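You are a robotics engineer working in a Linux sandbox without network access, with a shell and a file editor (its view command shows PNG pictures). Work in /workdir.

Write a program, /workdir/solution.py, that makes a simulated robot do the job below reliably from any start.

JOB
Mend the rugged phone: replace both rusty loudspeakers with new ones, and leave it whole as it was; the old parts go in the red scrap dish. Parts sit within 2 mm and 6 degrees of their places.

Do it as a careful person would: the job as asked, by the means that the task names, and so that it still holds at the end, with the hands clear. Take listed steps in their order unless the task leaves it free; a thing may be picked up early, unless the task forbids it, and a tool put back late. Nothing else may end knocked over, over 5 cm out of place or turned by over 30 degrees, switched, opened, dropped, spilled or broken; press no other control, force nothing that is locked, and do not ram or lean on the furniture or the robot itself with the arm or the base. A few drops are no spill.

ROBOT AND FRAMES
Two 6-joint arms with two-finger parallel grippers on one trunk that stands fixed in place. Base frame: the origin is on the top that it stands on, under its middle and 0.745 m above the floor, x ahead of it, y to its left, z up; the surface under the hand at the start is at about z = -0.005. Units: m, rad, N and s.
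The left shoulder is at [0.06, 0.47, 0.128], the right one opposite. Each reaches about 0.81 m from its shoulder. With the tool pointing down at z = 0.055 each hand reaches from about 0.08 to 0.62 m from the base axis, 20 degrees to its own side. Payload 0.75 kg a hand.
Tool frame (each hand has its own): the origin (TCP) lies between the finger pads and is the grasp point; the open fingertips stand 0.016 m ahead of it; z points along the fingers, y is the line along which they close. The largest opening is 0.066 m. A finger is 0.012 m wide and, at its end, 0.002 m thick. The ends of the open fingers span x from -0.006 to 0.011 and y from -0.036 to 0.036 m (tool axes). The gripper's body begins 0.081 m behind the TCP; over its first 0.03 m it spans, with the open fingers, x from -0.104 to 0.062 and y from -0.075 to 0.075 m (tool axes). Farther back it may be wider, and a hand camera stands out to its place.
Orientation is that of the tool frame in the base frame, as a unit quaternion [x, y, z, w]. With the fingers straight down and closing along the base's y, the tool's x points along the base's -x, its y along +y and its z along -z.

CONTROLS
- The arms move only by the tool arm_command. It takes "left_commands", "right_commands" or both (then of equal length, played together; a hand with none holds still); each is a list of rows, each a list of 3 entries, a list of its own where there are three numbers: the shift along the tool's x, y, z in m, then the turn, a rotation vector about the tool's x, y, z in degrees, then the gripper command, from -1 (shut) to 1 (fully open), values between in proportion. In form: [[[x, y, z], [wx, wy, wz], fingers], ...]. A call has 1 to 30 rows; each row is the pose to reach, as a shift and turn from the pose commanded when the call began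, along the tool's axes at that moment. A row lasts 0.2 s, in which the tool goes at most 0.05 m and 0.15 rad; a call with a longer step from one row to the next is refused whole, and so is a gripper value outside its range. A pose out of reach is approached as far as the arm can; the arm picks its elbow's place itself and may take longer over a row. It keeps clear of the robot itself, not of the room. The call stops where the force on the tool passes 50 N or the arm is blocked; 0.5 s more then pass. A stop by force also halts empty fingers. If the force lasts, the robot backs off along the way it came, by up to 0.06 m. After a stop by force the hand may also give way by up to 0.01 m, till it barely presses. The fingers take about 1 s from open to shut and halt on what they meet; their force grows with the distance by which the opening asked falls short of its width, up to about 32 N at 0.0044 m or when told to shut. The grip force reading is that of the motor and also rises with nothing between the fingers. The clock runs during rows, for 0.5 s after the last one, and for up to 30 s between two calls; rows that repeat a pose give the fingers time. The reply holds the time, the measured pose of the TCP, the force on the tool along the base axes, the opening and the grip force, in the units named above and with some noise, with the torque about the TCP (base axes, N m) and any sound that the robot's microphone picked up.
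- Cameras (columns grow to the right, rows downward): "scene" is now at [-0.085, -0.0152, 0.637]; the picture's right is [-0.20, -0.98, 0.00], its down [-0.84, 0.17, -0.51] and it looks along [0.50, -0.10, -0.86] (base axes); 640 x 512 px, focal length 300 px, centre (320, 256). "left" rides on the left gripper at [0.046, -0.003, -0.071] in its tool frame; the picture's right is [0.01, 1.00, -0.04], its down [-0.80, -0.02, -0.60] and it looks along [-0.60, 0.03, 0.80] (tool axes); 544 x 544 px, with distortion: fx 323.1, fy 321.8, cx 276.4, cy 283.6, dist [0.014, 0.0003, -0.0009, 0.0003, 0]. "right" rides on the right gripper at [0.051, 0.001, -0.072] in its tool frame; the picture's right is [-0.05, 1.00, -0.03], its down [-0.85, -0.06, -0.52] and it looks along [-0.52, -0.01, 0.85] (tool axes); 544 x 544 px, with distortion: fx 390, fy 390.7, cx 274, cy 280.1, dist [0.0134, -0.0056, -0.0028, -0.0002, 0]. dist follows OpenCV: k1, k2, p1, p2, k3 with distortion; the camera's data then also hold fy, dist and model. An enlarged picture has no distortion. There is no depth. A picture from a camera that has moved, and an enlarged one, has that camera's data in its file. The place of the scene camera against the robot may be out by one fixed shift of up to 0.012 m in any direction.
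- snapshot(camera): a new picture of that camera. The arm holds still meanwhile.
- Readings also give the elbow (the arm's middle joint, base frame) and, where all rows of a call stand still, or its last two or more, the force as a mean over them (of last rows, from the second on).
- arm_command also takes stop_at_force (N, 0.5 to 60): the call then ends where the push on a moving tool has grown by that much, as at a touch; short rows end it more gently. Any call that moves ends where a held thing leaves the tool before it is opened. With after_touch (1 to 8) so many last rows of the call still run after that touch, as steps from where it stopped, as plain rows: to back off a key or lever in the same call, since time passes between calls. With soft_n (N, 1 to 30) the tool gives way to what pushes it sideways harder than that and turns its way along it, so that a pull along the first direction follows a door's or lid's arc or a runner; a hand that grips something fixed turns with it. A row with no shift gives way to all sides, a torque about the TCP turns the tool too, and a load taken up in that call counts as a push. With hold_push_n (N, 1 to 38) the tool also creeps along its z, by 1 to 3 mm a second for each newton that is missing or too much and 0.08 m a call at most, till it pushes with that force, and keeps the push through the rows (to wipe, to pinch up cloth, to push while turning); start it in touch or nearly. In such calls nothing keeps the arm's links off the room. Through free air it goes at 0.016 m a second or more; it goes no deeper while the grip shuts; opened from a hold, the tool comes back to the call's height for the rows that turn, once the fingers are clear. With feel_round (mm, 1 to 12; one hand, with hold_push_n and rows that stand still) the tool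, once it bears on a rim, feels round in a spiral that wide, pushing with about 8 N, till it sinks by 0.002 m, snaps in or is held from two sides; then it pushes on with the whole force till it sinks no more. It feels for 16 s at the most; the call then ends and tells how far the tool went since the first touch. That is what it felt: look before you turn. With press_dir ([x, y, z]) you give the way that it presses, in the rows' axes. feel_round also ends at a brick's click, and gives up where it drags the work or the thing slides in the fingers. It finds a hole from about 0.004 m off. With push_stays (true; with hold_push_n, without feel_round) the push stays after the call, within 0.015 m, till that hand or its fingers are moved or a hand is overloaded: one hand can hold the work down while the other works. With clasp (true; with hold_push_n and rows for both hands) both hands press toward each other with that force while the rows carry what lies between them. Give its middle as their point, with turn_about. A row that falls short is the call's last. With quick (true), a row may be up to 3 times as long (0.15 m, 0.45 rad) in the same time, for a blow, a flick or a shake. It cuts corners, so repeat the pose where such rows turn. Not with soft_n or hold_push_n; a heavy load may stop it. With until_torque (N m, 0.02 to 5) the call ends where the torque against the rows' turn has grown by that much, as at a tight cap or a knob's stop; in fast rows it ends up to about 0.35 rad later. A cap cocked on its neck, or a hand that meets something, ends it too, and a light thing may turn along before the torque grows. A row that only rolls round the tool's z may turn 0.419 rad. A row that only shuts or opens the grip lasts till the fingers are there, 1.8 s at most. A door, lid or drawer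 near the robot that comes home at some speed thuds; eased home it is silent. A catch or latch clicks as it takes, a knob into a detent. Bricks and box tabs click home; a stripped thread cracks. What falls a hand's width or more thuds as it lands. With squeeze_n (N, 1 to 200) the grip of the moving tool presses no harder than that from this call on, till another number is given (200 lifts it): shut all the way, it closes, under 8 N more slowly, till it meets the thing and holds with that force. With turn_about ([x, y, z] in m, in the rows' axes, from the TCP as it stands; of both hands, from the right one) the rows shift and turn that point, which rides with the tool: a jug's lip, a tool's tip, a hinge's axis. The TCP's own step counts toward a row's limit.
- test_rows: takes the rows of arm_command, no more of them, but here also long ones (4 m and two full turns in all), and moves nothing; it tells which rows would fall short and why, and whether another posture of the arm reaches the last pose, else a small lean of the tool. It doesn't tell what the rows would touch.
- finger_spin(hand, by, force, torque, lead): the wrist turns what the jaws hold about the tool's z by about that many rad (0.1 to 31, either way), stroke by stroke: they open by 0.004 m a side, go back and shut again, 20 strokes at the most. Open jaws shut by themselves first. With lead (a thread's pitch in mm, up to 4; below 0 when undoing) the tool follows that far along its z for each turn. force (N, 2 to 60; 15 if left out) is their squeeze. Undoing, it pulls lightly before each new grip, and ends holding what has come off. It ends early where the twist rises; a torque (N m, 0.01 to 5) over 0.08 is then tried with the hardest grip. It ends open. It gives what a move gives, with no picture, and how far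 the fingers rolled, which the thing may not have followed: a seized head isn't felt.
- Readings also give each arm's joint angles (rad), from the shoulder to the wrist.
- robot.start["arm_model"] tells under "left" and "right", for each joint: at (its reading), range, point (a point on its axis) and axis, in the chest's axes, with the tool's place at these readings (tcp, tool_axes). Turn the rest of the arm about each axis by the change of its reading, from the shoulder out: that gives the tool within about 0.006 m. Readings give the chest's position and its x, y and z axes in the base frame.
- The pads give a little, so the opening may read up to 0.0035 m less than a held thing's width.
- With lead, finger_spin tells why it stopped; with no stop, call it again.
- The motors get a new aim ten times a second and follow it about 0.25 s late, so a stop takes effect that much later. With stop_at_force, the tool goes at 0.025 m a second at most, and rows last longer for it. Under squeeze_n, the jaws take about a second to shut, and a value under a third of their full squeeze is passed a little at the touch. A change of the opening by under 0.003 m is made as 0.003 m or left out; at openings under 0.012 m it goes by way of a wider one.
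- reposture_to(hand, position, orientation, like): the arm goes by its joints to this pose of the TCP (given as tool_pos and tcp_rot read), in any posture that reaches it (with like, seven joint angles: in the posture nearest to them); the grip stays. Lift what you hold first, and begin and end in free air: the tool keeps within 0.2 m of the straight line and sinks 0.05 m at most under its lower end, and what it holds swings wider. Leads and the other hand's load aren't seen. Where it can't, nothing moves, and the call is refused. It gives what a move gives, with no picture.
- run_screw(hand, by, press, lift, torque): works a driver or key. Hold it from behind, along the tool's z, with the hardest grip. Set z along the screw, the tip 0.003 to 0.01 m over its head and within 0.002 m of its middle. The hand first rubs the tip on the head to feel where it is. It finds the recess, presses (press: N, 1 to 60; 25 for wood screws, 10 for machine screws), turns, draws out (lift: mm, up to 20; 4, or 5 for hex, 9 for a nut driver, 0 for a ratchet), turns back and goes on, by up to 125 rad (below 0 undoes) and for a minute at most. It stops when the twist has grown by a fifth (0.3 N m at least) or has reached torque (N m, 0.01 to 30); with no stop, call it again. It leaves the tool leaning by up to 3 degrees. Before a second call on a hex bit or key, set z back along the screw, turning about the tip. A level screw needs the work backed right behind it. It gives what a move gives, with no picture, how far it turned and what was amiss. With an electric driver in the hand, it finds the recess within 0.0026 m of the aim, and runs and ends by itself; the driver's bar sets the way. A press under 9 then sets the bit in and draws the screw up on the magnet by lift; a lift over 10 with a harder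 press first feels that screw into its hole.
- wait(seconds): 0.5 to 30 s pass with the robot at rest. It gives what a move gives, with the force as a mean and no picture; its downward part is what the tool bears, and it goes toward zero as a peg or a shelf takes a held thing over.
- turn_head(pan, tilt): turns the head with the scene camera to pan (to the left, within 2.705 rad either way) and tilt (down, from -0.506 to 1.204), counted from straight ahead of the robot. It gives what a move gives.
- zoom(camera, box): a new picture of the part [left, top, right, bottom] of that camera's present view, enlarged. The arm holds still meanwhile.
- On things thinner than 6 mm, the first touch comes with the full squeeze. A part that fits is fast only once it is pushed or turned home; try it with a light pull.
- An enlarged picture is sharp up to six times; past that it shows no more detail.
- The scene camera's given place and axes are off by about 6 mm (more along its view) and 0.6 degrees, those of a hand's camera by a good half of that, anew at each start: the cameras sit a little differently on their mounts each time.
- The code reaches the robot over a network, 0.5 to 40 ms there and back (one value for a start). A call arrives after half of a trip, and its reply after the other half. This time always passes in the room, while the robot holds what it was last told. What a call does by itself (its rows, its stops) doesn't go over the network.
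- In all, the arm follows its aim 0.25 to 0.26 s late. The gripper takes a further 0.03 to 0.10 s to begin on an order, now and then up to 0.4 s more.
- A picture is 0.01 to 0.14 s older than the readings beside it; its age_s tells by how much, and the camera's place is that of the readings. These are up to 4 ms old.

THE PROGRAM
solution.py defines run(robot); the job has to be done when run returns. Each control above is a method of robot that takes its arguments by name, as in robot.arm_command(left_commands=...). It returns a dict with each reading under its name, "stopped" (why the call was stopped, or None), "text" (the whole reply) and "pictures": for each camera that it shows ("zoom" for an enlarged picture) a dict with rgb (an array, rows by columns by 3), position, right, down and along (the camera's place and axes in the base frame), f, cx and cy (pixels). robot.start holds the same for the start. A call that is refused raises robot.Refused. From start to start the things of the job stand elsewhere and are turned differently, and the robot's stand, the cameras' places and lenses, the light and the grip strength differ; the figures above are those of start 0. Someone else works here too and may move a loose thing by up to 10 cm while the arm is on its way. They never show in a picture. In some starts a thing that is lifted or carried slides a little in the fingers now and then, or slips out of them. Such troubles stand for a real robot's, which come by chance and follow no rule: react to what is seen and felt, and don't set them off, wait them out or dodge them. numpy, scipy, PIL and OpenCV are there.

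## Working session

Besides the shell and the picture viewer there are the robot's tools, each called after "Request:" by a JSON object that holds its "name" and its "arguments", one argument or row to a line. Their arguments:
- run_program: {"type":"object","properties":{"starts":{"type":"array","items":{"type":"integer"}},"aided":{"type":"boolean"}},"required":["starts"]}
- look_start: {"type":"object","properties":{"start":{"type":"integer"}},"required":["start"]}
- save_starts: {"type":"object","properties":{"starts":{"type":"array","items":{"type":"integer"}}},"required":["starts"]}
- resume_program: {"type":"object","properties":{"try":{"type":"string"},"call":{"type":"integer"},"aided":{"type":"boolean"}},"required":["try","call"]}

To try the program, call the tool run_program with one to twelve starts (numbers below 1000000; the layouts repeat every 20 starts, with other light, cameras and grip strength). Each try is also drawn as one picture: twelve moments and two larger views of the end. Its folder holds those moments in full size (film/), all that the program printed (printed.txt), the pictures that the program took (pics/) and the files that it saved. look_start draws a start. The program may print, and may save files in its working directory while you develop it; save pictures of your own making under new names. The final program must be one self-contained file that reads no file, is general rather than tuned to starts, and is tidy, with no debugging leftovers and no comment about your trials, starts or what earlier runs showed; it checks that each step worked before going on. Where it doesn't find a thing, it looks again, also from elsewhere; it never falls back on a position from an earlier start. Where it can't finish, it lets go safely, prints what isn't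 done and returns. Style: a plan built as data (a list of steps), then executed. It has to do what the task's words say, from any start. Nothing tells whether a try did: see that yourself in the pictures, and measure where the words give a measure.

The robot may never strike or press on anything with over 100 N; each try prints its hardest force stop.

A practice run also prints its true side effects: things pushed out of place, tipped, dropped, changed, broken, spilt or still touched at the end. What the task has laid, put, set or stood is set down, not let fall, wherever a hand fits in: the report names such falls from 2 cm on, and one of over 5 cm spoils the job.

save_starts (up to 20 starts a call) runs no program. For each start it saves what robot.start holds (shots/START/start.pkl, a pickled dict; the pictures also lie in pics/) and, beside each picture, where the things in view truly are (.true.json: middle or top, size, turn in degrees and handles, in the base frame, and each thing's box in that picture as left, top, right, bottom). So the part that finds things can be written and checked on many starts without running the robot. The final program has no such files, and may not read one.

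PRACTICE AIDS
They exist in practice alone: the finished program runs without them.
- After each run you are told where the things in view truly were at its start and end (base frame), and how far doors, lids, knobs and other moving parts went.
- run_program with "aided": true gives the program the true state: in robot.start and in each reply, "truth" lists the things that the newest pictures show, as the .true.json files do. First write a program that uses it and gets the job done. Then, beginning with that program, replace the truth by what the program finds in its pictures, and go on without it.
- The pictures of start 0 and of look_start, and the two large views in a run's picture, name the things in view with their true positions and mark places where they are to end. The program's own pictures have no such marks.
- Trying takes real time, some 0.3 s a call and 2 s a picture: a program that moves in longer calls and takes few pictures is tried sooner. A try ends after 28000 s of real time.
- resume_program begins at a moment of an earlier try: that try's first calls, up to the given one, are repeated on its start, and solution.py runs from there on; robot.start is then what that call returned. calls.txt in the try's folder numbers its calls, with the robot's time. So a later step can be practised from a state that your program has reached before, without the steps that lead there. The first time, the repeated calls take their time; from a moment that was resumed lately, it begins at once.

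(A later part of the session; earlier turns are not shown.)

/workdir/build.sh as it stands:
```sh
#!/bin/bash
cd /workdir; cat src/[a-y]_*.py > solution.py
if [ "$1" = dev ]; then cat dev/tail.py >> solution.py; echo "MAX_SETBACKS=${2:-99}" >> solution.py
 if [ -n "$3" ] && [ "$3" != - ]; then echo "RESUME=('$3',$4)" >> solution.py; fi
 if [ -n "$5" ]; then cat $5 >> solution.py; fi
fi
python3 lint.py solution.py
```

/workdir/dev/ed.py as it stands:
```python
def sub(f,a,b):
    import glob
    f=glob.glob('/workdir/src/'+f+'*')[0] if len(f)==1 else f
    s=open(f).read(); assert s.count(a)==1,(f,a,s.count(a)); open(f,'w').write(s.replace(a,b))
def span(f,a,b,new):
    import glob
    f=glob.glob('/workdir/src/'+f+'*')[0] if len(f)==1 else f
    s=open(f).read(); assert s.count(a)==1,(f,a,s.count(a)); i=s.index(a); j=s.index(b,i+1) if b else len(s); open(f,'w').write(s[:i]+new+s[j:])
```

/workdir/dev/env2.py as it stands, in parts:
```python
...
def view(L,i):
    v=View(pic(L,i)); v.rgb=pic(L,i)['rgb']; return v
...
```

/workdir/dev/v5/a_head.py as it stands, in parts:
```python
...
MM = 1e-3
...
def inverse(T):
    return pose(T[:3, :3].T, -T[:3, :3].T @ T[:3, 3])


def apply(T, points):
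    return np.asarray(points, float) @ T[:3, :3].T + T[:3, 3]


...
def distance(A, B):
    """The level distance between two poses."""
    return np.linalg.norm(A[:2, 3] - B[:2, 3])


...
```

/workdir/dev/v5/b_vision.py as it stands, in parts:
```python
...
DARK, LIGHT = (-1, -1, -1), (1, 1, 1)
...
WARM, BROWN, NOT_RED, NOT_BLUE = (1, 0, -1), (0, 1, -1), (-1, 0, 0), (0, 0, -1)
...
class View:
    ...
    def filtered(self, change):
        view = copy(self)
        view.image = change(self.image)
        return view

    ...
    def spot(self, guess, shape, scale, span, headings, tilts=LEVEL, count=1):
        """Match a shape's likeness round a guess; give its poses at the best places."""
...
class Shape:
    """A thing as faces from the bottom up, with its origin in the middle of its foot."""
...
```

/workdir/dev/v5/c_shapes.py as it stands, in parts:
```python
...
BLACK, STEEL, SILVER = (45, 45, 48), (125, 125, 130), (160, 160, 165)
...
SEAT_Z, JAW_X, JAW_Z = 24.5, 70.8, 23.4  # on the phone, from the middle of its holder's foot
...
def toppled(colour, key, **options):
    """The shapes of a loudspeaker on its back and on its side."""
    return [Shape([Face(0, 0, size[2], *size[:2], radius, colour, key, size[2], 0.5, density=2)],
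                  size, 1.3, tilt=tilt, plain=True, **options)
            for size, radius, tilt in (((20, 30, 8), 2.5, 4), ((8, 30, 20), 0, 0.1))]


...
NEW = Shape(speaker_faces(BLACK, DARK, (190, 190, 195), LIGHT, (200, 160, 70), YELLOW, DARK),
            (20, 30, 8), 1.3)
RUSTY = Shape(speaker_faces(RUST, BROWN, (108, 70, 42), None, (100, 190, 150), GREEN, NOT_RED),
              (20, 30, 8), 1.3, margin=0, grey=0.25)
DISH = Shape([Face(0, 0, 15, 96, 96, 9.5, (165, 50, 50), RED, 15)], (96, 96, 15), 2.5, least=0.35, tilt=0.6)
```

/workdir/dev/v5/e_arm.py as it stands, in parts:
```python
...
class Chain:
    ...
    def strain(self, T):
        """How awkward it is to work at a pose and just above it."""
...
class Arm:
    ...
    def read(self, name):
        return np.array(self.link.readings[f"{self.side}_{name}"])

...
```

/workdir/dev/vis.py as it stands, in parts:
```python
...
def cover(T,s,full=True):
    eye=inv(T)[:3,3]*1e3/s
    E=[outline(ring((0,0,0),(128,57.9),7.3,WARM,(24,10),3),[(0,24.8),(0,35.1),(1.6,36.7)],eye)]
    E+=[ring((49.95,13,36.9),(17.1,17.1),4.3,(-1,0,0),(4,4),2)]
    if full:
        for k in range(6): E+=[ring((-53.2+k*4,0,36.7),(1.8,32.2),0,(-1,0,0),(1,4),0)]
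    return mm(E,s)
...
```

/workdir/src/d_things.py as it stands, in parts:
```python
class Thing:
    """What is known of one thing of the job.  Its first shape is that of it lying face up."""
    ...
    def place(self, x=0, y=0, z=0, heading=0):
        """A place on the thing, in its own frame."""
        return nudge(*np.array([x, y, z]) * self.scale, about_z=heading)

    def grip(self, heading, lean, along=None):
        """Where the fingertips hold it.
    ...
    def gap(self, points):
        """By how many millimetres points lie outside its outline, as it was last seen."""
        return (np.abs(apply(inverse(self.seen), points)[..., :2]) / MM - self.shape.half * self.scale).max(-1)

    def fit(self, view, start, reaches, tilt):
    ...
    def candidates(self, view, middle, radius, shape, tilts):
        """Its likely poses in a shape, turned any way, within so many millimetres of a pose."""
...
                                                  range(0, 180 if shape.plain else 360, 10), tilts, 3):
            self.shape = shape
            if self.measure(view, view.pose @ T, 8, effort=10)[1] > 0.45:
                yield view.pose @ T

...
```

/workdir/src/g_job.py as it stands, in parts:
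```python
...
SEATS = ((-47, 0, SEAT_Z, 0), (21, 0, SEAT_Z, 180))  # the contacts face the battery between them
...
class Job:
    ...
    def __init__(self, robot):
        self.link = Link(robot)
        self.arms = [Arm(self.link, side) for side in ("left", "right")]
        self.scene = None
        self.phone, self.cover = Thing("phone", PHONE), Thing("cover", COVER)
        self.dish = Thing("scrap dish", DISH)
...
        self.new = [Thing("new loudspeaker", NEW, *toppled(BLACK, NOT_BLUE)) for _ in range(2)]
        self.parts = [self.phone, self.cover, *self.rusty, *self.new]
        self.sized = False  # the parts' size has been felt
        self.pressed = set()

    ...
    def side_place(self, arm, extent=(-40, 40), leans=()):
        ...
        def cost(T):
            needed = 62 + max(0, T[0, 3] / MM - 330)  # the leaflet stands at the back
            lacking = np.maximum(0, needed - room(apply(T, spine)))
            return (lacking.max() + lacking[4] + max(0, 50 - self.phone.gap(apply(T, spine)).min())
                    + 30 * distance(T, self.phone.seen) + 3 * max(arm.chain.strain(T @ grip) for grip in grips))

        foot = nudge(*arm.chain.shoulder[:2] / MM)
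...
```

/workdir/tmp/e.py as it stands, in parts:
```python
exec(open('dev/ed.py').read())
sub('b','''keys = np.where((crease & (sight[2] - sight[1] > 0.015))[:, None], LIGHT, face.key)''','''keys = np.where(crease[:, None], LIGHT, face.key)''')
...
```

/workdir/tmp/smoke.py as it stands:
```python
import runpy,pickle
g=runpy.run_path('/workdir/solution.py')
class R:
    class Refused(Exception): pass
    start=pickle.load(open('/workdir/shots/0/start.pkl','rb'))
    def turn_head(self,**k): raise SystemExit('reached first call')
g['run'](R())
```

```bash
cd /workdir && python3 - <<'E'
exec(open('dev/ed.py').read())
sub('d','''        return (np.abs(apply(inverse(self.seen), points)[..., :2]) / MM - self.shape.half * self.scale).max(-1)
''','''        offsets = np.abs(apply(inverse(self.seen), points)[..., :2]) / MM
        return (offsets - self.shape.half * self.scale).max(-1)
''')
sub('d','''        for T in view.filtered(shape.enhance).spot(inverse(view.pose) @ middle, shape, self.scale, radius * MM,
                                                  range(0, 180 if shape.plain else 360, 10), tilts, 3):
''','''        middle, headings = inverse(view.pose) @ middle, range(0, 180 if shape.plain else 360, 10)
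        for T in view.filtered(shape.enhance).spot(middle, shape, self.scale, radius * MM, headings, tilts, 3):
''')
sub('d','''        middle, headings = inverse(view.pose) @ middle, range(0, 180 if shape.plain else 360, 10)
        for T in view.filtered(shape.enhance).spot(middle, shape, self.scale, radius * MM, headings, tilts, 3):
''','''        enhanced, headings = view.filtered(shape.enhance), range(0, 180 if shape.plain else 360, 10)
        for T in enhanced.spot(inverse(view.pose) @ middle, shape, self.scale, radius * MM, headings, tilts,
                               count=3):
''')
sub('g','''        self.rusty = [Thing("rusty loudspeaker", RUSTY, *toppled(STEEL, LIGHT, enhance=rustiness)) for _ in range(2)]
        self.new = [Thing("new loudspeaker", NEW, *toppled(BLACK, NOT_BLUE)) for _ in range(2)]
''','''        self.rusty = [Thing("rusty loudspeaker", RUSTY, *RUSTY_TOPPLED) for _ in SEATS]
        self.new = [Thing("new loudspeaker", NEW, *NEW_TOPPLED) for _ in SEATS]
''')
sub('c','''DISH = Shape(''','''NEW_TOPPLED, RUSTY_TOPPLED = toppled(BLACK, NOT_BLUE), toppled(STEEL, LIGHT, enhance=rustiness)
DISH = Shape(''')
sub('g','''            return (lacking.max() + lacking[4] + max(0, 50 - self.phone.gap(apply(T, spine)).min())
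                    + 30 * distance(T, self.phone.seen) + 3 * max(arm.chain.strain(T @ grip) for grip in grips))
''','''            strain = max(arm.chain.strain(T @ grip) for grip in grips)
            return (lacking.max() + lacking[4] + max(0, 50 - self.phone.gap(apply(T, spine)).min())
                    + 30 * distance(T, self.phone.seen) + 3 * strain)
''')
E
awk 'length>110{print FILENAME": "FNR": "length}' src/*; sed -n 286,294p src/g_job.py; tail -3 src/c_shapes.py | cat -A | cut -c1-50
```

```text
src/g_job.py: 291: 111
        cover = self.cover

        def cost(way):
            arm, heading, (lean, along) = way
            return (arm.chain.strain(cover.seen @ cover.grip(heading, lean, along)) - along / 20
                    + distance(arm.home, cover.seen @ cover.place(heading=heading) @ cover.place(-JAW_X)) * 20)

        arm, heading, grip = min(product(self.arms, (0, 180), PULLING), key=cost)
        arm.grasp(cover, heading, *grip)
DISH = Shape([Face(0, 0, 15, 96, 96, 9.5, (165, 50
$
$
```

```bash
cd /workdir && python3 - <<'E'
exec(open('dev/ed.py').read())
sub('g','''            return (arm.chain.strain(cover.seen @ cover.grip(heading, lean, along)) - along / 20
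                    + distance(arm.home, cover.seen @ cover.place(heading=heading) @ cover.place(-JAW_X)) * 20)
''','''            near_end = cover.seen @ cover.place(heading=heading) @ cover.place(-JAW_X)
            return (arm.chain.strain(cover.seen @ cover.grip(heading, lean, along)) - along / 20
                    + 20 * distance(arm.home, near_end))
''')
E
./build.sh dev 25 && cd /tmp/sm && python3 /workdir/tmp/smoke.py
```

```text
reached first call
```

Request:
{"name": "run_program", "arguments": {
  "starts": [120,121,122,123,124,125,126,127,128,129,130,131]
}}

```text
start 120: the program ran to its end; ended at 437 s after 425 calls; force stops 0; side effects: none; picture: runs/048_start120/film.png
truly, at the start (base frame, m): clamped rugged phone middle [0.229, 0.09, 0.017], turned -114.0 degrees; new loudspeaker middle [0.225, -0.119, 0.011], turned -96.0 degrees; new loudspeaker middle [0.142, -0.109, 0.011], turned -79.0 degrees; phone back cover middle [0.229, 0.09, 0.032], turned -114.0 degrees; red scrap dish top [0.138, -0.189, 0.004], turned -99.0 degrees; rugged phone leaflet middle [0.449, 0.006, 0.125], turned -88.0 degrees; phone job board middle [0.198, 0.017, 0.001], turned -91.0 degrees; red scrap dish middle [0.138, -0.189, 0.008], turned -99.0 degrees
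truly, at the end (base frame, m): clamped rugged phone middle [0.229, 0.089, 0.017], turned -114.0 degrees; phone back cover middle [0.229, 0.089, 0.032], turned -114.0 degrees; rusty loudspeaker middle [0.136, -0.204, 0.008], turned -99.0 degrees; rusty loudspeaker middle [0.145, -0.167, 0.008], turned 81.0 degrees; red scrap dish top [0.138, -0.189, 0.004], turned -99.0 degrees; lead box middle [0.068, -0.657, 0.034], turned -37.0 degrees; red scrap dish middle [0.138, -0.189, 0.008], turned -99.0 degrees
truly, parts that move: teal mailer left back ear turns from 90 (shut) to 0 (open) degrees: 0 at the start, 0 to 0 on the way, 0 at the end; teal mailer left lid wing turns from 90 (shut) to 0 (open) degrees: 0 at the start, 0 to 0 on the way, 0 at the end
The phone is mended.

start 121: the program ran to its end; ended at 521 s after 542 calls; force stops 0; side effects: none; picture: runs/048_start121/film.png
truly, at the start (base frame, m): clamped rugged phone middle [0.352, 0.023, 0.02], turned -104.0 degrees; new loudspeaker middle [0.355, -0.095, 0.016], turned 86.0 degrees; new loudspeaker middle [0.278, -0.095, 0.016], turned 95.0 degrees; phone back cover middle [0.352, 0.023, 0.035], turned -104.0 degrees; red scrap dish top [0.288, -0.189, 0.008], turned -52.0 degrees; red scrap dish middle [0.288, -0.189, 0.012], turned -52.0 degrees; phone job board middle [0.321, 0.05, 0.005], turned -89.0 degrees; rugged phone leaflet middle [0.579, 0.037, 0.124], turned -87.0 degrees
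truly, at the end (base frame, m): clamped rugged phone middle [0.352, 0.022, 0.02], turned -104.0 degrees; phone back cover middle [0.352, 0.022, 0.035], turned -104.0 degrees; rusty loudspeaker middle [0.273, -0.198, 0.012], turned -141.0 degrees; rusty loudspeaker middle [0.3, -0.178, 0.012], turned 39.0 degrees; red scrap dish top [0.288, -0.189, 0.008], turned -52.0 degrees; wrapped phone middle [0.367, -0.651, 0.006], turned -22.0 degrees; lead box middle [0.114, -0.659, 0.008], turned 37.0 degrees; red scrap dish middle [0.288, -0.189, 0.012], turned -52.0 degrees; teal mailer left inner wall middle [0.154, -0.734, -0.001], turned to 0.0 degrees (shut 90.0, open 0.0); teal mailer left back ear middle [0.238, -0.803, -0.001], turned to 0.0 degrees (shut 90.0, open 0.0); teal mailer left outer wall middle [0.155, -0.796, -0.001], turned to -0.0 degrees (shut 90.0, open 0.0); teal mailer left lid wing middle [0.326, -0.811, -0.001], turned to 0.0 degrees (shut 90.0, open 0.0); teal mailer left front ear middle [0.072, -0.804, -0.001], turned to -0.0 degrees (shut 90.0, open 0.0); phone job board middle [0.321, 0.05, 0.005], turned -89.0 degrees
truly, parts that move: teal mailer left inner wall turns from 90 (shut) to 0 (open) degrees: 0 at the start, 0 to 0 on the way, 0 at the end; teal mailer left wall top turns from 90 (shut) to 0 (open) degrees: 0 at the start, 0 to 0 on the way, 0 at the end; teal mailer left outer wall turns from 90 (shut) to 0 (open) degrees: -0 at the start, -0 to -0 on the way, -0 at the end; teal mailer left lid wing turns from 90 (shut) to 0 (open) degrees: 0 at the start, 0 to 0 on the way, 0 at the end; teal mailer left front ear turns from 90 (shut) to 0 (open) degrees: -0 at the start, -0 to -0 on the way, -0 at the end; teal mailer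 left back ear turns from 90 (shut) to 0 (open) degrees: 0 at the start, 0 to 0 on the way, 0 at the end
Setback: the rusty loudspeaker is not where it was.
The phone is mended.

start 122: the program ran to its end; ended at 431 s after 434 calls; force stops 0; side effects: none; picture: runs/048_start122/film.png
truly, at the start (base frame, m): clamped rugged phone middle [0.25, 0.103, 0.022], turned -88.0 degrees; new loudspeaker middle [0.319, -0.108, 0.017], turned -86.0 degrees; new loudspeaker middle [0.25, -0.119, 0.017], turned -77.0 degrees; phone back cover middle [0.25, 0.103, 0.038], turned -88.0 degrees; red scrap dish top [0.303, -0.205, 0.009], turned 104.0 degrees; rugged phone leaflet middle [0.521, 0.105, 0.122], turned -81.0 degrees; phone job board middle [0.269, 0.018, 0.006], turned -81.0 degrees; red scrap dish middle [0.303, -0.205, 0.013], turned 104.0 degrees
truly, at the end (base frame, m): clamped rugged phone middle [0.25, 0.102, 0.022], turned -88.0 degrees; phone back cover middle [0.25, 0.102, 0.038], turned -88.0 degrees; rusty loudspeaker middle [0.287, -0.207, 0.014], turned -166.0 degrees; rusty loudspeaker middle [0.319, -0.201, 0.014], turned 14.0 degrees; red scrap dish top [0.303, -0.205, 0.009], turned 104.0 degrees; lead box middle [0.165, -0.688, 0.01], turned 38.0 degrees; wrapped phone middle [0.346, -0.717, 0.008], turned 4.0 degrees; red scrap dish middle [0.303, -0.205, 0.013], turned 104.0 degrees; teal mailer left inner wall middle [0.181, -0.766, 0.001], turned to 0.0 degrees (shut 90.0, open 0.0); teal mailer left lid wing middle [0.358, -0.827, 0.001], turned to 0.0 degrees (shut 90.0, open 0.0); rugged phone leaflet middle [0.521, 0.105, 0.122], turned -81.0 degrees
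truly, parts that move: teal mailer left inner wall turns from 90 (shut) to 0 (open) degrees: 0 at the start, 0 to 0 on the way, 0 at the end; teal mailer left wall top turns from 90 (shut) to 0 (open) degrees: 0 at the start, 0 to 0 on the way, 0 at the end; teal mailer left back ear turns from 90 (shut) to 0 (open) degrees: 0 at the start, 0 to 0 on the way, 0 at the end; teal mailer left outer wall turns from 90 (shut) to 0 (open) degrees: -0 at the start, -0 to -0 on the way, -0 at the end; teal mailer left front ear turns from 90 (shut) to 0 (open) degrees: -0 at the start, -0 to -0 on the way, -0 at the end; teal mailer left lid wing turns from 90 (shut) to 0 (open) degrees: 0 at the start, 0 to 0 on the way, 0 at the end
The phone is mended.

start 123: the program ran to its end; ended at 739 s after 624 calls; force stops 0; side effects: none; picture: runs/048_start123/film.png
truly, at the start (base frame, m): clamped rugged phone middle [0.259, 0.112, 0.018], turned -71.0 degrees; new loudspeaker middle [0.288, -0.026, 0.013], turned -81.0 degrees; new loudspeaker middle [0.221, -0.043, 0.013], turned -72.0 degrees; phone back cover middle [0.259, 0.112, 0.032], turned -71.0 degrees; red scrap dish top [0.269, -0.135, 0.007], turned -124.0 degrees; red scrap dish middle [0.269, -0.135, 0.011], turned -124.0 degrees; phone job board middle [0.228, 0.093, 0.003], turned -76.0 degrees; rugged phone leaflet middle [0.492, 0.094, 0.121], turned -82.0 degrees
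truly, at the end (base frame, m): clamped rugged phone middle [0.259, 0.112, 0.018], turned -71.0 degrees; phone back cover middle [0.259, 0.112, 0.032], turned -71.0 degrees; rusty loudspeaker middle [0.283, -0.143, 0.016], turned 152.0 degrees; rusty loudspeaker middle [0.252, -0.128, 0.011], turned 145.0 degrees; red scrap dish top [0.269, -0.135, 0.007], turned -124.0 degrees; lead box middle [0.211, -0.607, 0.041], turned -76.0 degrees; wrapped phone middle [0.32, -0.647, 0.006], turned 55.0 degrees; teal mailer left inner wall middle [0.179, -0.696, -0.002], turned to 0.0 degrees (shut 90.0, open 0.0); teal mailer left wall top middle [0.183, -0.726, -0.002], turned to 0.0 degrees (shut 90.0, open 0.0); teal mailer left back ear middle [0.271, -0.753, -0.002], turned to 0.0 degrees (shut 90.0, open 0.0); teal mailer left lid wing middle [0.358, -0.749, -0.002], turned to 0.0 degrees (shut 90.0, open 0.0); teal mailer left outer wall middle [0.187, -0.757, -0.002], turned to -0.0 degrees (shut 90.0, open 0.0); red scrap dish middle [0.269, -0.135, 0.011], turned -124.0 degrees; teal mailer left front ear middle [0.106, -0.776, -0.002], turned to -0.0 degrees (shut 90.0, open 0.0); phone job board middle [0.228, 0.093, 0.003], turned -76.0 degrees; teal mailer back wall middle [0.288, -0.864, -0.002], turned to -0.0 degrees (shut 90.0, open 0.0)
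truly, parts that move: teal mailer left inner wall turns from 90 (shut) to 0 (open) degrees: 0 at the start, 0 to 0 on the way, 0 at the end; teal mailer left wall top turns from 90 (shut) to 0 (open) degrees: 0 at the start, 0 to 0 on the way, 0 at the end; teal mailer left back ear turns from 90 (shut) to 0 (open) degrees: 0 at the start, 0 to 0 on the way, 0 at the end; teal mailer left lid wing turns from 90 (shut) to 0 (open) degrees: 0 at the start, 0 to 0 on the way, 0 at the end; teal mailer left outer wall turns from 90 (shut) to 0 (open) degrees: -0 at the start, -0 to -0 on the way, -0 at the end; teal mailer left front ear turns from 90 (shut) to 0 (open) degrees: -0 at the start, -0 to -0 on the way, -0 at the end; teal mailer back wall turns from 90 (shut) to 0 (open) degrees: -0 at the start, -0 to -0 on the way, -0 at the end
Setback: the rusty loudspeaker is not where it was.
Setback: stopped in row 7 (right hand): the held thing left the tool; the commanded pose is now the measured one.
The phone is mended.

start 124: the program ran to its end; ended at 419 s after 412 calls; force stops 0; side effects: none; picture: runs/048_start124/film.png
truly, at the start (base frame, m): clamped rugged phone middle [0.305, 0.106, 0.023], turned -105.0 degrees; new loudspeaker middle [0.282, -0.094, 0.018], turned -102.0 degrees; new loudspeaker middle [0.204, -0.079, 0.018], turned 94.0 degrees; phone back cover middle [0.305, 0.106, 0.039], turned -105.0 degrees; red scrap dish top [0.282, -0.206, 0.01], turned 88.0 degrees; red scrap dish middle [0.282, -0.206, 0.014], turned 88.0 degrees; rugged phone leaflet middle [0.519, 0.045, 0.125], turned -98.0 degrees; phone job board middle [0.268, 0.052, 0.006], turned -97.0 degrees
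truly, at the end (base frame, m): clamped rugged phone middle [0.305, 0.106, 0.023], turned -105.0 degrees; phone back cover middle [0.305, 0.106, 0.039], turned -106.0 degrees; rusty loudspeaker middle [0.283, -0.22, 0.014], turned -92.0 degrees; rusty loudspeaker middle [0.285, -0.191, 0.014], turned 88.0 degrees; red scrap dish top [0.282, -0.206, 0.01], turned 88.0 degrees; lead box middle [0.084, -0.623, 0.009], turned 51.0 degrees; wrapped phone middle [0.174, -0.693, 0.007], turned -10.0 degrees; red scrap dish middle [0.282, -0.206, 0.014], turned 88.0 degrees; phone job board middle [0.268, 0.052, 0.006], turned -97.0 degrees
truly, parts that move: teal mailer left back ear turns from 90 (shut) to 0 (open) degrees: 0 at the start, 0 to 0 on the way, 0 at the end; teal mailer left lid wing turns from 90 (shut) to 0 (open) degrees: 0 at the start, 0 to 0 on the way, 0 at the end; teal mailer left outer wall turns from 90 (shut) to 0 (open) degrees: -0 at the start, -0 to -0 on the way, -0 at the end
The phone is mended.

start 125: the program ran to its end; ended at 459 s after 458 calls; force stops 0; side effects: none; picture: runs/048_start125/film.png
truly, at the start (base frame, m): clamped rugged phone middle [0.344, 0.058, 0.018], turned -109.0 degrees; new loudspeaker middle [0.275, -0.153, 0.012], turned -111.0 degrees; new loudspeaker middle [0.207, -0.133, 0.012], turned -102.0 degrees; phone back cover middle [0.344, 0.058, 0.033], turned -109.0 degrees; red scrap dish top [0.181, -0.2, 0.005], turned -100.0 degrees; rugged phone leaflet middle [0.479, -0.221, 0.122], turned -105.0 degrees; phone job board middle [0.284, -0.015, 0.002], turned -106.0 degrees; red scrap dish middle [0.181, -0.2, 0.01], turned -100.0 degrees
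truly, at the end (base frame, m): clamped rugged phone middle [0.344, 0.058, 0.018], turned -109.0 degrees; phone back cover middle [0.344, 0.058, 0.033], turned -109.0 degrees; rusty loudspeaker middle [0.177, -0.217, 0.01], turned -100.0 degrees; rusty loudspeaker middle [0.183, -0.183, 0.01], turned 80.0 degrees; red scrap dish top [0.181, -0.2, 0.005], turned -100.0 degrees; red scrap dish middle [0.181, -0.2, 0.01], turned -100.0 degrees; rugged phone leaflet middle [0.479, -0.221, 0.122], turned -105.0 degrees
The phone is mended.

start 126: the program ran to its end; ended at 514 s after 513 calls; force stops 0; side effects: none; picture: runs/048_start126/film.png
truly, at the start (base frame, m): clamped rugged phone middle [0.266, 0.159, 0.019], turned -86.0 degrees; new loudspeaker middle [0.291, -0.11, 0.014], turned -86.0 degrees; new loudspeaker middle [0.215, -0.127, 0.014], turned 172.0 degrees; phone back cover middle [0.266, 0.159, 0.034], turned -86.0 degrees; red scrap dish top [0.289, -0.197, 0.007], turned 104.0 degrees; red scrap dish middle [0.289, -0.197, 0.011], turned 104.0 degrees; phone job board middle [0.239, 0.019, 0.004], turned -81.0 degrees; rugged phone leaflet middle [0.514, 0.113, 0.127], turned -82.0 degrees
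truly, at the end (base frame, m): clamped rugged phone middle [0.266, 0.159, 0.019], turned -87.0 degrees; phone back cover middle [0.266, 0.159, 0.034], turned -87.0 degrees; rusty loudspeaker middle [0.295, -0.213, 0.011], turned -75.0 degrees; rusty loudspeaker middle [0.288, -0.179, 0.011], turned 106.0 degrees; red scrap dish top [0.289, -0.197, 0.007], turned 104.0 degrees; lead box middle [0.196, -0.688, 0.007], turned 10.0 degrees; wrapped phone middle [0.362, -0.721, 0.006], turned 6.0 degrees; red scrap dish middle [0.289, -0.197, 0.011], turned 104.0 degrees; rugged phone leaflet middle [0.514, 0.113, 0.127], turned -82.0 degrees
truly, parts that move: teal mailer left back ear turns from 90 (shut) to 0 (open) degrees: 0 at the start, 0 to 0 on the way, 0 at the end; teal mailer left outer wall turns from 90 (shut) to 0 (open) degrees: -0 at the start, -0 to -0 on the way, -0 at the end; teal mailer left front ear turns from 90 (shut) to 0 (open) degrees: -0 at the start, -0 to -0 on the way, -0 at the end
The phone is mended.

start 127: the program ran to its end; ended at 538 s after 539 calls; force stops 0; side effects: none; picture: runs/048_start127/film.png
truly, at the start (base frame, m): clamped rugged phone middle [0.357, 0.058, 0.019], turned -98.0 degrees; new loudspeaker middle [0.342, -0.122, 0.015], turned 92.0 degrees; new loudspeaker middle [0.267, -0.126, 0.015], turned 97.0 degrees; phone back cover middle [0.357, 0.058, 0.034], turned -98.0 degrees; red scrap dish top [0.32, -0.227, 0.008], turned 178.0 degrees; red scrap dish middle [0.32, -0.227, 0.012], turned 178.0 degrees; phone job board middle [0.303, 0.017, 0.004], turned -87.0 degrees; rugged phone leaflet middle [0.563, 0.072, 0.125], turned -84.0 degrees
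truly, at the end (base frame, m): clamped rugged phone middle [0.357, 0.058, 0.019], turned -98.0 degrees; phone back cover middle [0.357, 0.058, 0.034], turned -98.0 degrees; rusty loudspeaker middle [0.321, -0.245, 0.011], turned -92.0 degrees; rusty loudspeaker middle [0.324, -0.212, 0.011], turned 87.0 degrees; red scrap dish top [0.321, -0.227, 0.008], turned 178.0 degrees; lead box middle [0.155, -0.671, 0.007], turned 6.0 degrees; red scrap dish middle [0.321, -0.227, 0.012], turned 178.0 degrees; wrapped phone middle [0.343, -0.748, 0.005], turned 16.0 degrees; teal mailer left inner wall middle [0.195, -0.758, -0.002], turned to 0.0 degrees (shut 90.0, open 0.0); teal mailer left wall top middle [0.198, -0.789, -0.002], turned to 0.0 degrees (shut 90.0, open 0.0); teal mailer left back ear middle [0.284, -0.82, -0.002], turned to 0.0 degrees (shut 90.0, open 0.0); teal mailer left outer wall middle [0.2, -0.82, -0.002], turned to -0.0 degrees (shut 90.0, open 0.0); teal mailer left lid wing middle [0.371, -0.822, -0.002], turned to 0.0 degrees (shut 90.0, open 0.0)
truly, parts that move: teal mailer left inner wall turns from 90 (shut) to 0 (open) degrees: 0 at the start, 0 to 0 on the way, 0 at the end; teal mailer left outer wall turns from 90 (shut) to 0 (open) degrees: -0 at the start, -0 to -0 on the way, -0 at the end; teal mailer left back ear turns from 90 (shut) to 0 (open) degrees: 0 at the start, 0 to 0 on the way, 0 at the end; teal mailer left lid wing turns from 90 (shut) to 0 (open) degrees: 0 at the start, 0 to 0 on the way, 0 at the end; teal mailer left front ear turns from 90 (shut) to 0 (open) degrees: -0 at the start, -0 to -0 on the way, -0 at the end; teal mailer left wall top turns from 90 (shut) to 0 (open) degrees: 0 at the start, 0 to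 0 on the way, 0 at the end
Setback: stopped in row 5 (left hand): the held thing left the tool; the commanded pose is now the measured one.
The phone is mended.

start 128: the program ran to its end; ended at 492 s after 488 calls; force stops 0; side effects: none; picture: runs/048_start128/film.png
truly, at the start (base frame, m): clamped rugged phone middle [0.273, 0.105, 0.021], turned -99.0 degrees; new loudspeaker middle [0.207, -0.123, 0.016], turned -109.0 degrees; new loudspeaker middle [0.138, -0.105, 0.016], turned -100.0 degrees; phone back cover middle [0.273, 0.105, 0.036], turned -99.0 degrees; red scrap dish top [0.176, -0.195, 0.009], turned -119.0 degrees; rugged phone leaflet middle [0.455, -0.052, 0.125], turned -99.0 degrees; phone job board middle [0.21, 0.014, 0.006], turned -104.0 degrees; red scrap dish middle [0.176, -0.195, 0.013], turned -119.0 degrees
truly, at the end (base frame, m): clamped rugged phone middle [0.273, 0.104, 0.021], turned -99.0 degrees; phone back cover middle [0.273, 0.104, 0.036], turned -99.0 degrees; rusty loudspeaker middle [0.17, -0.21, 0.013], turned -119.0 degrees; rusty loudspeaker middle [0.188, -0.178, 0.013], turned 60.0 degrees; red scrap dish top [0.176, -0.196, 0.009], turned -119.0 degrees; red scrap dish middle [0.176, -0.196, 0.013], turned -119.0 degrees
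The phone is mended.

start 129: the program ran to its end; ended at 487 s after 467 calls; force stops 0; side effects: none; picture: runs/048_start129/film.png
truly, at the start (base frame, m): clamped rugged phone middle [0.257, 0.134, 0.014], turned -89.0 degrees; new loudspeaker middle [0.271, -0.061, 0.009], turned -87.0 degrees; new loudspeaker middle [0.205, -0.071, 0.009], turned -78.0 degrees; phone back cover middle [0.257, 0.134, 0.03], turned -89.0 degrees; red scrap dish top [0.31, -0.14, 0.002], turned -70.0 degrees; rugged phone leaflet middle [0.496, 0.068, 0.124], turned -89.0 degrees; red scrap dish middle [0.31, -0.14, 0.006], turned -70.0 degrees; phone job board middle [0.225, 0.06, -0.001], turned -82.0 degrees
truly, at the end (base frame, m): clamped rugged phone middle [0.257, 0.133, 0.014], turned -89.0 degrees; phone back cover middle [0.257, 0.133, 0.03], turned -89.0 degrees; rusty loudspeaker middle [0.319, -0.155, 0.006], turned -69.0 degrees; rusty loudspeaker middle [0.307, -0.124, 0.006], turned 110.0 degrees; red scrap dish top [0.31, -0.14, 0.002], turned -70.0 degrees; lead box middle [0.149, -0.634, 0.002], turned -34.0 degrees; wrapped phone middle [0.265, -0.681, 0.001], turned 0.0 degrees; teal mailer left inner wall middle [0.097, -0.72, -0.006], turned to 0.0 degrees (shut 90.0, open 0.0); teal mailer left lid wing middle [0.271, -0.792, -0.006], turned to 0.0 degrees (shut 90.0, open 0.0); red scrap dish middle [0.31, -0.14, 0.006], turned -70.0 degrees; teal mailer left back ear middle [0.183, -0.786, -0.006], turned to 0.0 degrees (shut 90.0, open 0.0); phone job board middle [0.225, 0.059, -0.001], turned -82.0 degrees; teal mailer lid middle [0.273, -0.896, -0.006], turned to -0.0 degrees (shut 90.0, open 0.0)
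truly, parts that move: teal mailer left inner wall turns from 90 (shut) to 0 (open) degrees: 0 at the start, 0 to 0 on the way, 0 at the end; teal mailer left back ear turns from 90 (shut) to 0 (open) degrees: 0 at the start, 0 to 0 on the way, 0 at the end; teal mailer left lid wing turns from 90 (shut) to 0 (open) degrees: 0 at the start, 0 to 0 on the way, 0 at the end; teal mailer lid turns from 90 (shut) to 0 (open) degrees: -0 at the start, -0 to -0 on the way, -0 at the end; teal mailer left outer wall turns from 90 (shut) to 0 (open) degrees: -0 at the start, -0 to -0 on the way, -0 at the end
The phone is mended.

start 130: the program ran to its end; ended at 469 s after 443 calls; force stops 0; side effects: none; picture: runs/048_start130/film.png
truly, at the start (base frame, m): clamped rugged phone middle [0.319, 0.15, 0.021], turned -116.0 degrees; new loudspeaker middle [0.346, -0.078, 0.015], turned -85.0 degrees; new loudspeaker middle [0.272, -0.09, 0.015], turned -76.0 degrees; phone back cover middle [0.319, 0.15, 0.037], turned -116.0 degrees; red scrap dish top [0.294, -0.214, 0.008], turned 68.0 degrees; phone job board middle [0.292, 0.055, 0.004], turned -80.0 degrees; red scrap dish middle [0.294, -0.214, 0.011], turned 68.0 degrees; rugged phone leaflet middle [0.561, 0.061, 0.13], turned -86.0 degrees
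truly, at the end (base frame, m): clamped rugged phone middle [0.319, 0.15, 0.021], turned -116.0 degrees; phone back cover middle [0.319, 0.15, 0.037], turned -117.0 degrees; rusty loudspeaker middle [0.278, -0.207, 0.012], turned 158.0 degrees; rusty loudspeaker middle [0.308, -0.222, 0.012], turned -22.0 degrees; red scrap dish top [0.294, -0.215, 0.008], turned 68.0 degrees; lead box middle [0.211, -0.653, 0.007], turned -173.0 degrees; wrapped phone middle [0.375, -0.694, 0.007], turned 3.0 degrees; red scrap dish middle [0.294, -0.215, 0.011], turned 68.0 degrees; teal mailer left inner wall middle [0.21, -0.742, -0.001], turned to 0.0 degrees (shut 90.0, open 0.0); teal mailer left wall top middle [0.213, -0.772, -0.001], turned to 0.0 degrees (shut 90.0, open 0.0); teal mailer left back ear middle [0.299, -0.803, -0.001], turned to 0.0 degrees (shut 90.0, open 0.0); teal mailer left outer wall middle [0.215, -0.804, -0.001], turned to -0.0 degrees (shut 90.0, open 0.0); teal mailer left lid wing middle [0.387, -0.804, -0.001], turned to 0.0 degrees (shut 90.0, open 0.0); teal mailer left front ear middle [0.133, -0.818, -0.001], turned to -0.0 degrees (shut 90.0, open 0.0); phone job board middle [0.292, 0.055, 0.004], turned -80.0 degrees
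truly, parts that move: teal mailer left inner wall turns from 90 (shut) to 0 (open) degrees: 0 at the start, 0 to 0 on the way, 0 at the end; teal mailer left outer wall turns from 90 (shut) to 0 (open) degrees: -0 at the start, -0 to -0 on the way, -0 at the end; teal mailer left front ear turns from 90 (shut) to 0 (open) degrees: -0 at the start, -0 to -0 on the way, -0 at the end; teal mailer left wall top turns from 90 (shut) to 0 (open) degrees: 0 at the start, 0 to 0 on the way, 0 at the end; teal mailer left back ear turns from 90 (shut) to 0 (open) degrees: 0 at the start, 0 to 0 on the way, 0 at the end; teal mailer left lid wing turns from 90 (shut) to 0 (open) degrees: 0 at the start, 0 to 0 on the way, 0 at the end
The phone is mended.

start 131: the program ran to its end; ended at 1499 s after 621 calls; force stops 3, the hardest at 65 N; side effects: none; picture: runs/048_start131/film.png
truly, at the start (base frame, m): clamped rugged phone middle [0.395, -0.008, 0.02], turned -74.0 degrees; new loudspeaker middle [0.351, -0.137, 0.015], turned -100.0 degrees; new loudspeaker middle [0.277, -0.13, 0.015], turned -91.0 degrees; phone back cover middle [0.395, -0.008, 0.036], turned -74.0 degrees; red scrap dish top [0.319, -0.207, 0.008], turned 159.0 degrees; red scrap dish middle [0.319, -0.207, 0.012], turned 159.0 degrees; phone job board middle [0.332, 0.006, 0.004], turned -95.0 degrees; rugged phone leaflet middle [0.609, -0.081, 0.129], turned -97.0 degrees
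truly, at the end (base frame, m): clamped rugged phone middle [0.394, -0.007, 0.02], turned -75.0 degrees; rugged phone battery middle [0.391, 0.005, 0.033], turned -75.0 degrees; new loudspeaker middle [0.352, -0.136, 0.015], turned -104.0 degrees; new loudspeaker middle [0.277, -0.131, 0.015], turned -91.0 degrees; phone back cover middle [0.469, 0.421, 0.004], turned 60.0 degrees; rusty loudspeaker middle [0.341, -0.215, 0.012], turned 158.0 degrees; rusty loudspeaker middle [0.33, -0.147, 0.014], turned 39.0 degrees; red scrap dish top [0.319, -0.208, 0.008], turned 159.0 degrees; lead box middle [0.152, -0.633, 0.008], turned -10.0 degrees; red scrap dish middle [0.319, -0.208, 0.012], turned 159.0 degrees; wrapped phone middle [0.319, -0.723, 0.006], turned 17.0 degrees; teal mailer left inner wall middle [0.109, -0.728, -0.001], turned to 0.0 degrees (shut 90.0, open 0.0); teal mailer left back ear middle [0.185, -0.805, -0.001], turned to 0.0 degrees (shut 90.0, open 0.0); teal mailer left lid wing middle [0.271, -0.822, -0.001], turned to 0.0 degrees (shut 90.0, open 0.0)
truly, parts that move: teal mailer left inner wall turns from 90 (shut) to 0 (open) degrees: 0 at the start, 0 to 0 on the way, 0 at the end; teal mailer left wall top turns from 90 (shut) to 0 (open) degrees: 0 at the start, 0 to 0 on the way, 0 at the end; teal mailer left outer wall turns from 90 (shut) to 0 (open) degrees: -0 at the start, -0 to -0 on the way, -0 at the end; teal mailer left lid wing turns from 90 (shut) to 0 (open) degrees: 0 at the start, 0 to 0 on the way, 0 at the end; teal mailer left front ear turns from 90 (shut) to 0 (open) degrees: -0 at the start, -0 to -0 on the way, -0 at the end; teal mailer left back ear turns from 90 (shut) to 0 (open) degrees: 0 at the start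, 0 to 0 on the way, 0 at the end
Setback: stopped in row 11 (right hand): the held thing left the tool; the commanded pose is now the measured one.
Setback: the rusty loudspeaker is not where it was.
Setback: the rusty loudspeaker is not where it was.
Setback: the rusty loudspeaker is not where it was.
Setback: the rusty loudspeaker is not where it was.
Setback: the rusty loudspeaker is not where it was.
Setback: a loudspeaker is nowhere to be seen.
Setback: stopped in row 5 (left hand): the force on the tool passed its limit at 63 N (the readings are from after the stop); the commanded pose is now the measured one.
Setback: stopped in row 3 (left hand): the force on the tool passed its limit at 65 N (the readings are from after the stop); the commanded pose is now the measured one.
Setback: a loudspeaker is nowhere to be seen.
Setback: stopped in row 3 (left hand): the force on the tool passed its limit at 60 N (the readings are from after the stop); the commanded pose is now the measured one.
Setback: the rusty loudspeaker is not where it was.
Setback: the rusty loudspeaker is not where it was.
Setback: the rusty loudspeaker is not where it was.
Setback: a loudspeaker is nowhere to be seen.
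Setback: the rusty loudspeaker is not where it was.
Not done: put the second rusty loudspeaker in the dish; fit the first new loudspeaker; fit the second new loudspeaker; put the cover back.
```

```bash
cd /workdir; W=150 ./tr 48 131 | grep -v '^[0-9]* c[0-9]' | awk '/left the tool; the comm/{f=1} f' | grep -v 'PHONE\|settle\|DISH' | head -120
```

```text
125 !! [] stopped in row 11 (right hand): the held thing left the tool; the commanded pose is now the measured one
125 SETBACK stopped in row 11 (right hand): the held thing left the tool; the commanded pose is now the measured one
127 == scrap 1
132 m33 scene RUSTY 1.0 [-5. -26.1 33.5 -1.4 -0.5 0 ]
133 m34 scene RUSTY 0.33 [1.6 -35.7 -34. -9.8 -36.2 2.1]
143 m110 scene RUSTY 0.49 [-28.2 5. 2. 32.7 -10.8 64.9]
143 m111 scene RUSTY1 0.42 [-5.7 37.9 41.2 5.2 6.1 -6.5]
143 m112 scene RUSTY2 0.37 [-1.4 -40.4 -45.8 -1.2 0.2 -0.3]
144 m133 scene RUSTY 0.5 [-30.9 14.1 6.2 30.3 -14.5 70.5]
144 m134 scene RUSTY1 0.41 [-0.8 51.6 51.1 7.3 -2.5 -0.1]
144 m135 scene RUSTY2 0.7 [-21.2 -21.3 17.2 0.9 -0.2 -1.2]
144 - peer 
147 - peer 
150 m150 right RUSTY 0.72 [-7.1 -0.4 10.5 -5.8 12. 0.8]
150 - pick_up right rusty loudspeaker 0 0
154 m151 right RUSTY 0.58 [-4.9 10.9 11.4 6.1 8.3 7.6]
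154 m152 right RUSTY1 0.03 [14.5 7.7 -32.4 -34.2 31.3 -7.2]
154 m153 right RUSTY2 0.01 [6.4 1. -16.2 0.3 0.7 -26.7]
154 SETBACK the rusty loudspeaker is not where it was
156 == scrap 1
162 m156 scene RUSTY 1.0 [-5. -26.8 34.8 -1.6 -0.4 0.1]
163 m157 scene RUSTY 0.44 [12.8 -27.7 -41.5 -12. 4.5 1.1]
173 m230 scene RUSTY 0.48 [11.6 8.8 6.9 34. -9.2 61.4]
173 m231 scene RUSTY1 0.46 [5.4 42.8 47.1 5.8 5.9 -4.9]
173 m232 scene RUSTY2 0.74 [21.2 -19.6 25.8 1.3 0 -1. ]
174 m234 scene RUSTY 0.46 [24.7 -51.3 -49.3 9.3 2.5 48.1]
174 m235 scene RUSTY1 0.25 [0.4 1.5 -9.6 18.4 -27.6 6.1]
174 m236 scene RUSTY2 0.68 [18.7 -35.4 -27.3 2.7 -1.1 49. ]
175 m260 scene RUSTY 0.48 [20.2 -19.1 -4.7 10.4 14. 10.5]
175 m261 scene RUSTY1 0.54 [14.9 3.9 -2.4 0 15.2 -1.5]
175 m262 scene RUSTY2 0.54 [3.6 4. 1.2 -0.3 -0.6 -1.3]
175 - peer 
178 m273 left RUSTY 0.46 [0.7 -8.9 0.6 -6.8 -28.1 12.2]
178 m274 left RUSTY1 0.25 [-8. -13. -13.3 -0.3 -40.3 -8.4]
178 m275 left RUSTY2 0.45 [-12.3 -25.1 -19.2 0 0.1 3.9]
178 m277 left RUSTY 0.48 [2.6 -4.5 2.1 2.3 -26.4 3.3]
178 m278 left RUSTY1 0.25 [-6.3 -7.9 -12.3 -0.4 -40.1 -7.6]
178 m279 left RUSTY2 0.45 [-11.3 -21.7 -19.7 0 0.1 3.7]
178 - peer 
181 m282 right RUSTY 0.64 [-8.6 3. 15.1 -1.4 13.6 -7.3]
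181 - pick_up right rusty loudspeaker 180 32
183 m294 right RUSTY 1.0 [6.7 -10 -2.8 -0.3 -1.2 -0.9]
186 m295 right RUSTY 1.0 [-1.4 -0.5 1. 0.1 0.8 0 ]
188 m296 right RUSTY 1.0 [-0.8 -0.3 -0.2 0 0 0.2]
191 m297 right RUSTY 1.0 [0.1 -0.1 -0.1 0 -0.2 -0.1]
192 grasp w 0.0292 of 30.4 hold [-0.6 0 0.5 -0.3 -0.3 -0.2] head 180 lean 32 q [0.9 0.8 1.1 0.5 1. -1.2]
194 m298 right RUSTY 1.0 [0.3 0 -0.3 -0.2 0 0 ]
201 m299 right RUSTY 1.0 [0 0 -0.1 0 0.1 0.1]
206 lower 35.5/3 33.2/2 32.1/6 32.0/9
209 == scrap 1
215 m303 scene RUSTY 1.0 [10.2 3.9 18.2 0 0.9 0 ]
216 m304 scene RUSTY 0.33 [-4.5 0.2 -10.1 26.7 -17.1 -5.5]
216 m305 scene RUSTY1 0.3 [-0.7 5. -4. 7.6 0.5 0 ]
216 m306 scene RUSTY2 0.76 [0.5 11. 12.5 0 0 0.2]
226 m366 scene RUSTY 0.5 [11.2 6.4 4.2 29. -15.7 73.6]
226 m367 scene RUSTY1 0.44 [37.8 46.5 51.9 6.6 -12. 10.8]
226 m368 scene RUSTY2 0.6 [21.1 -21.6 23.8 0.1 -0.3 -0.9]
227 m373 scene RUSTY 0.46 [-27.2 8.7 6.2 31.2 -13.1 68.8]
227 m374 scene RUSTY1 0.33 [-1. -37.1 -49. 2.3 -0.4 0 ]
227 m375 scene RUSTY2 0.88 [-20.2 -22.9 21.7 -0.1 0.5 -0.7]
227 == scrap 2
231 m378 scene RUSTY 1.0 [20.4 -2.1 26.3 0.1 0.8 0 ]
232 m379 scene RUSTY 0.36 [-5.1 -0.5 -7.9 17. -11.5 -2.8]
232 m380 scene RUSTY1 0.32 [0.1 1.6 -7.3 9.8 -12.4 12.6]
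232 m381 scene RUSTY2 0.72 [0.8 9.5 10.6 -0.6 -0.1 -0.3]
242 m458 scene RUSTY 0.37 [-6.1 -0.3 -3.3 -6.5 -5.1 -0.1]
242 m459 scene RUSTY1 0.35 [1.3 -51.8 -58.9 -6.1 0.8 -1.3]
242 m460 scene RUSTY2 0.66 [0.9 12.7 13.3 -0.7 -0.1 -1. ]
243 m468 scene RUSTY 0.44 [3.8 -8.3 5.4 -0.5 18.1 10.4]
243 m469 scene RUSTY1 0.54 [-6.3 -2.9 11. -12.5 10.2 -2.9]
243 m470 scene RUSTY2 0.47 [-66.5 -11.6 85.8 -0.7 -0.2 8.7]
243 - peer 
246 - peer 
249 m503 right RUSTY 0.48 [0.7 28.9 -8.4 -11.2 -15.9 -28. ]
249 m504 right RUSTY1 0.73 [-6.5 -2. 1.9 -0.7 -1.2 0.6]
249 m505 right RUSTY2 0.6 [25.4 2.3 -13.7 0 0 -4.9]
249 m510 right RUSTY 0.36 [12.9 -24.1 -2.8 -3. -49.1 -1.6]
249 m511 right RUSTY1 0.56 [-11.6 -62.2 -15.1 3.8 -0.7 -21. ]
249 m512 right RUSTY2 0.67 [-6.8 35.8 6.8 -0.2 0.7 4.1]
249 - pick_up left rusty loudspeaker 0 0
252 m514 left RUSTY 0.27 [-8.8 5.7 -7. 40.3 -13.8 6.5]
252 m515 left RUSTY1 0.0 [2.9 0.6 -4. -24.6 10.5 17. ]
252 m516 left RUSTY2 0.0 [-0.2 0 -0.1 0 0 -3. ]
252 SETBACK the rusty loudspeaker is not where it was
254 == scrap 2
260 m519 scene RUSTY 0.98 [21. -2. 27. 0.2 1. 0 ]
261 m520 scene RUSTY 0.25 [-51.4 23.6 44.9 6. 2.8 4.7]
271 m583 scene RUSTY 0.24 [5.8 -3. 1.7 11.4 41. -29.5]
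271 m584 scene RUSTY1 0.39 [-1.9 14.8 17.6 -40.1 28.1 -34.1]
271 m585 scene RUSTY2 0.7 [-1.9 24.1 21.3 0.2 0.1 -30.9]
272 m587 scene RUSTY 0.44 [-29. 6.5 3.7 29.8 -15. 72.1]
272 m588 scene RUSTY1 0.41 [0.4 37.7 41.1 5. -1. -0.2]
272 m589 scene RUSTY2 0.7 [-20 -22.5 22.2 0.3 0.1 -0.7]
273 m603 scene RUSTY 0.42 [-5.4 -0.4 -3.5 13.1 -5.5 -2.4]
273 m604 scene RUSTY1 0.23 [3. -47.2 -42.8 -1.2 0.6 -0.9]
273 m605 scene RUSTY2 0.76 [1.6 16.1 16.7 -0.3 0.5 -0.8]
274 m612 scene RUSTY 0.48 [-30.1 14.3 3.6 30.6 -14. 70.2]
274 m613 scene RUSTY1 0.39 [-0.9 51.6 47.7 26.4 0.5 -0.2]
274 m614 scene RUSTY2 0.76 [-21.2 -20.3 15.7 0.3 -0.6 -1.2]
275 m616 scene RUSTY 0.43 [-30.5 11.3 6.2 32.2 -11.9 66.2]
275 m617 scene RUSTY1 0.46 [-0.8 40.3 41.2 5.9 -1.2 -0.4]
275 m618 scene RUSTY2 0.7 [-21.2 -23.4 18. 0.1 -0.1 -1. ]
276 m620 scene RUSTY 0.24 [3.9 3.7 -2.3 -1.8 12.1 8.5]
276 m621 scene RUSTY1 0.47 [-5.9 1.8 6.1 2.4 25.2 14.6]
276 m622 scene RUSTY2 0.64 [-66.1 -10.8 84.6 0.6 0.8 9.7]
276 - peer 
279 m636 left RUSTY 0.49 [-8. 5.3 -54.6 -52.1 -1.1 2.6]
279 m646 left RUSTY 0.49 [-16.4 -0.2 -53. -52.8 -6.8 13. ]
279 m647 left RUSTY1 0.36 [8.4 0.1 15.1 -3.3 22.4 -1.4]
279 m648 left RUSTY2 0.71 [-14.5 15.5 -70.9 -0.8 0.4 -1.3]
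279 m650 left RUSTY 0.5 [-10.6 3. -34. -18.7 -15.3 6.1]
279 m651 left RUSTY1 0.33 [10.4 5.6 17.4 -4.2 2.5 -0.4]
279 m652 left RUSTY2 0.86 [-16.9 7.2 -81.6 0.1 -1.2 -1.5]
279 - pick_up left rusty loudspeaker 270 0
282 m653 left RUSTY 0.47 [5.9 -13.8 0.5 43.4 -9.7 14.5]
282 m654 left RUSTY1 0.0 [1.1 -0.7 -0.5 0.4 -2.5 2.1]
282 m655 left RUSTY2 0.0 [0.2 2.1 4.6 0.7 0.5 3.5]
282 SETBACK the rusty loudspeaker is not where it was
284 == scrap 2
289 m658 scene RUSTY 1.0 [20.3 -2.2 26.3 0 0.9 0 ]
```

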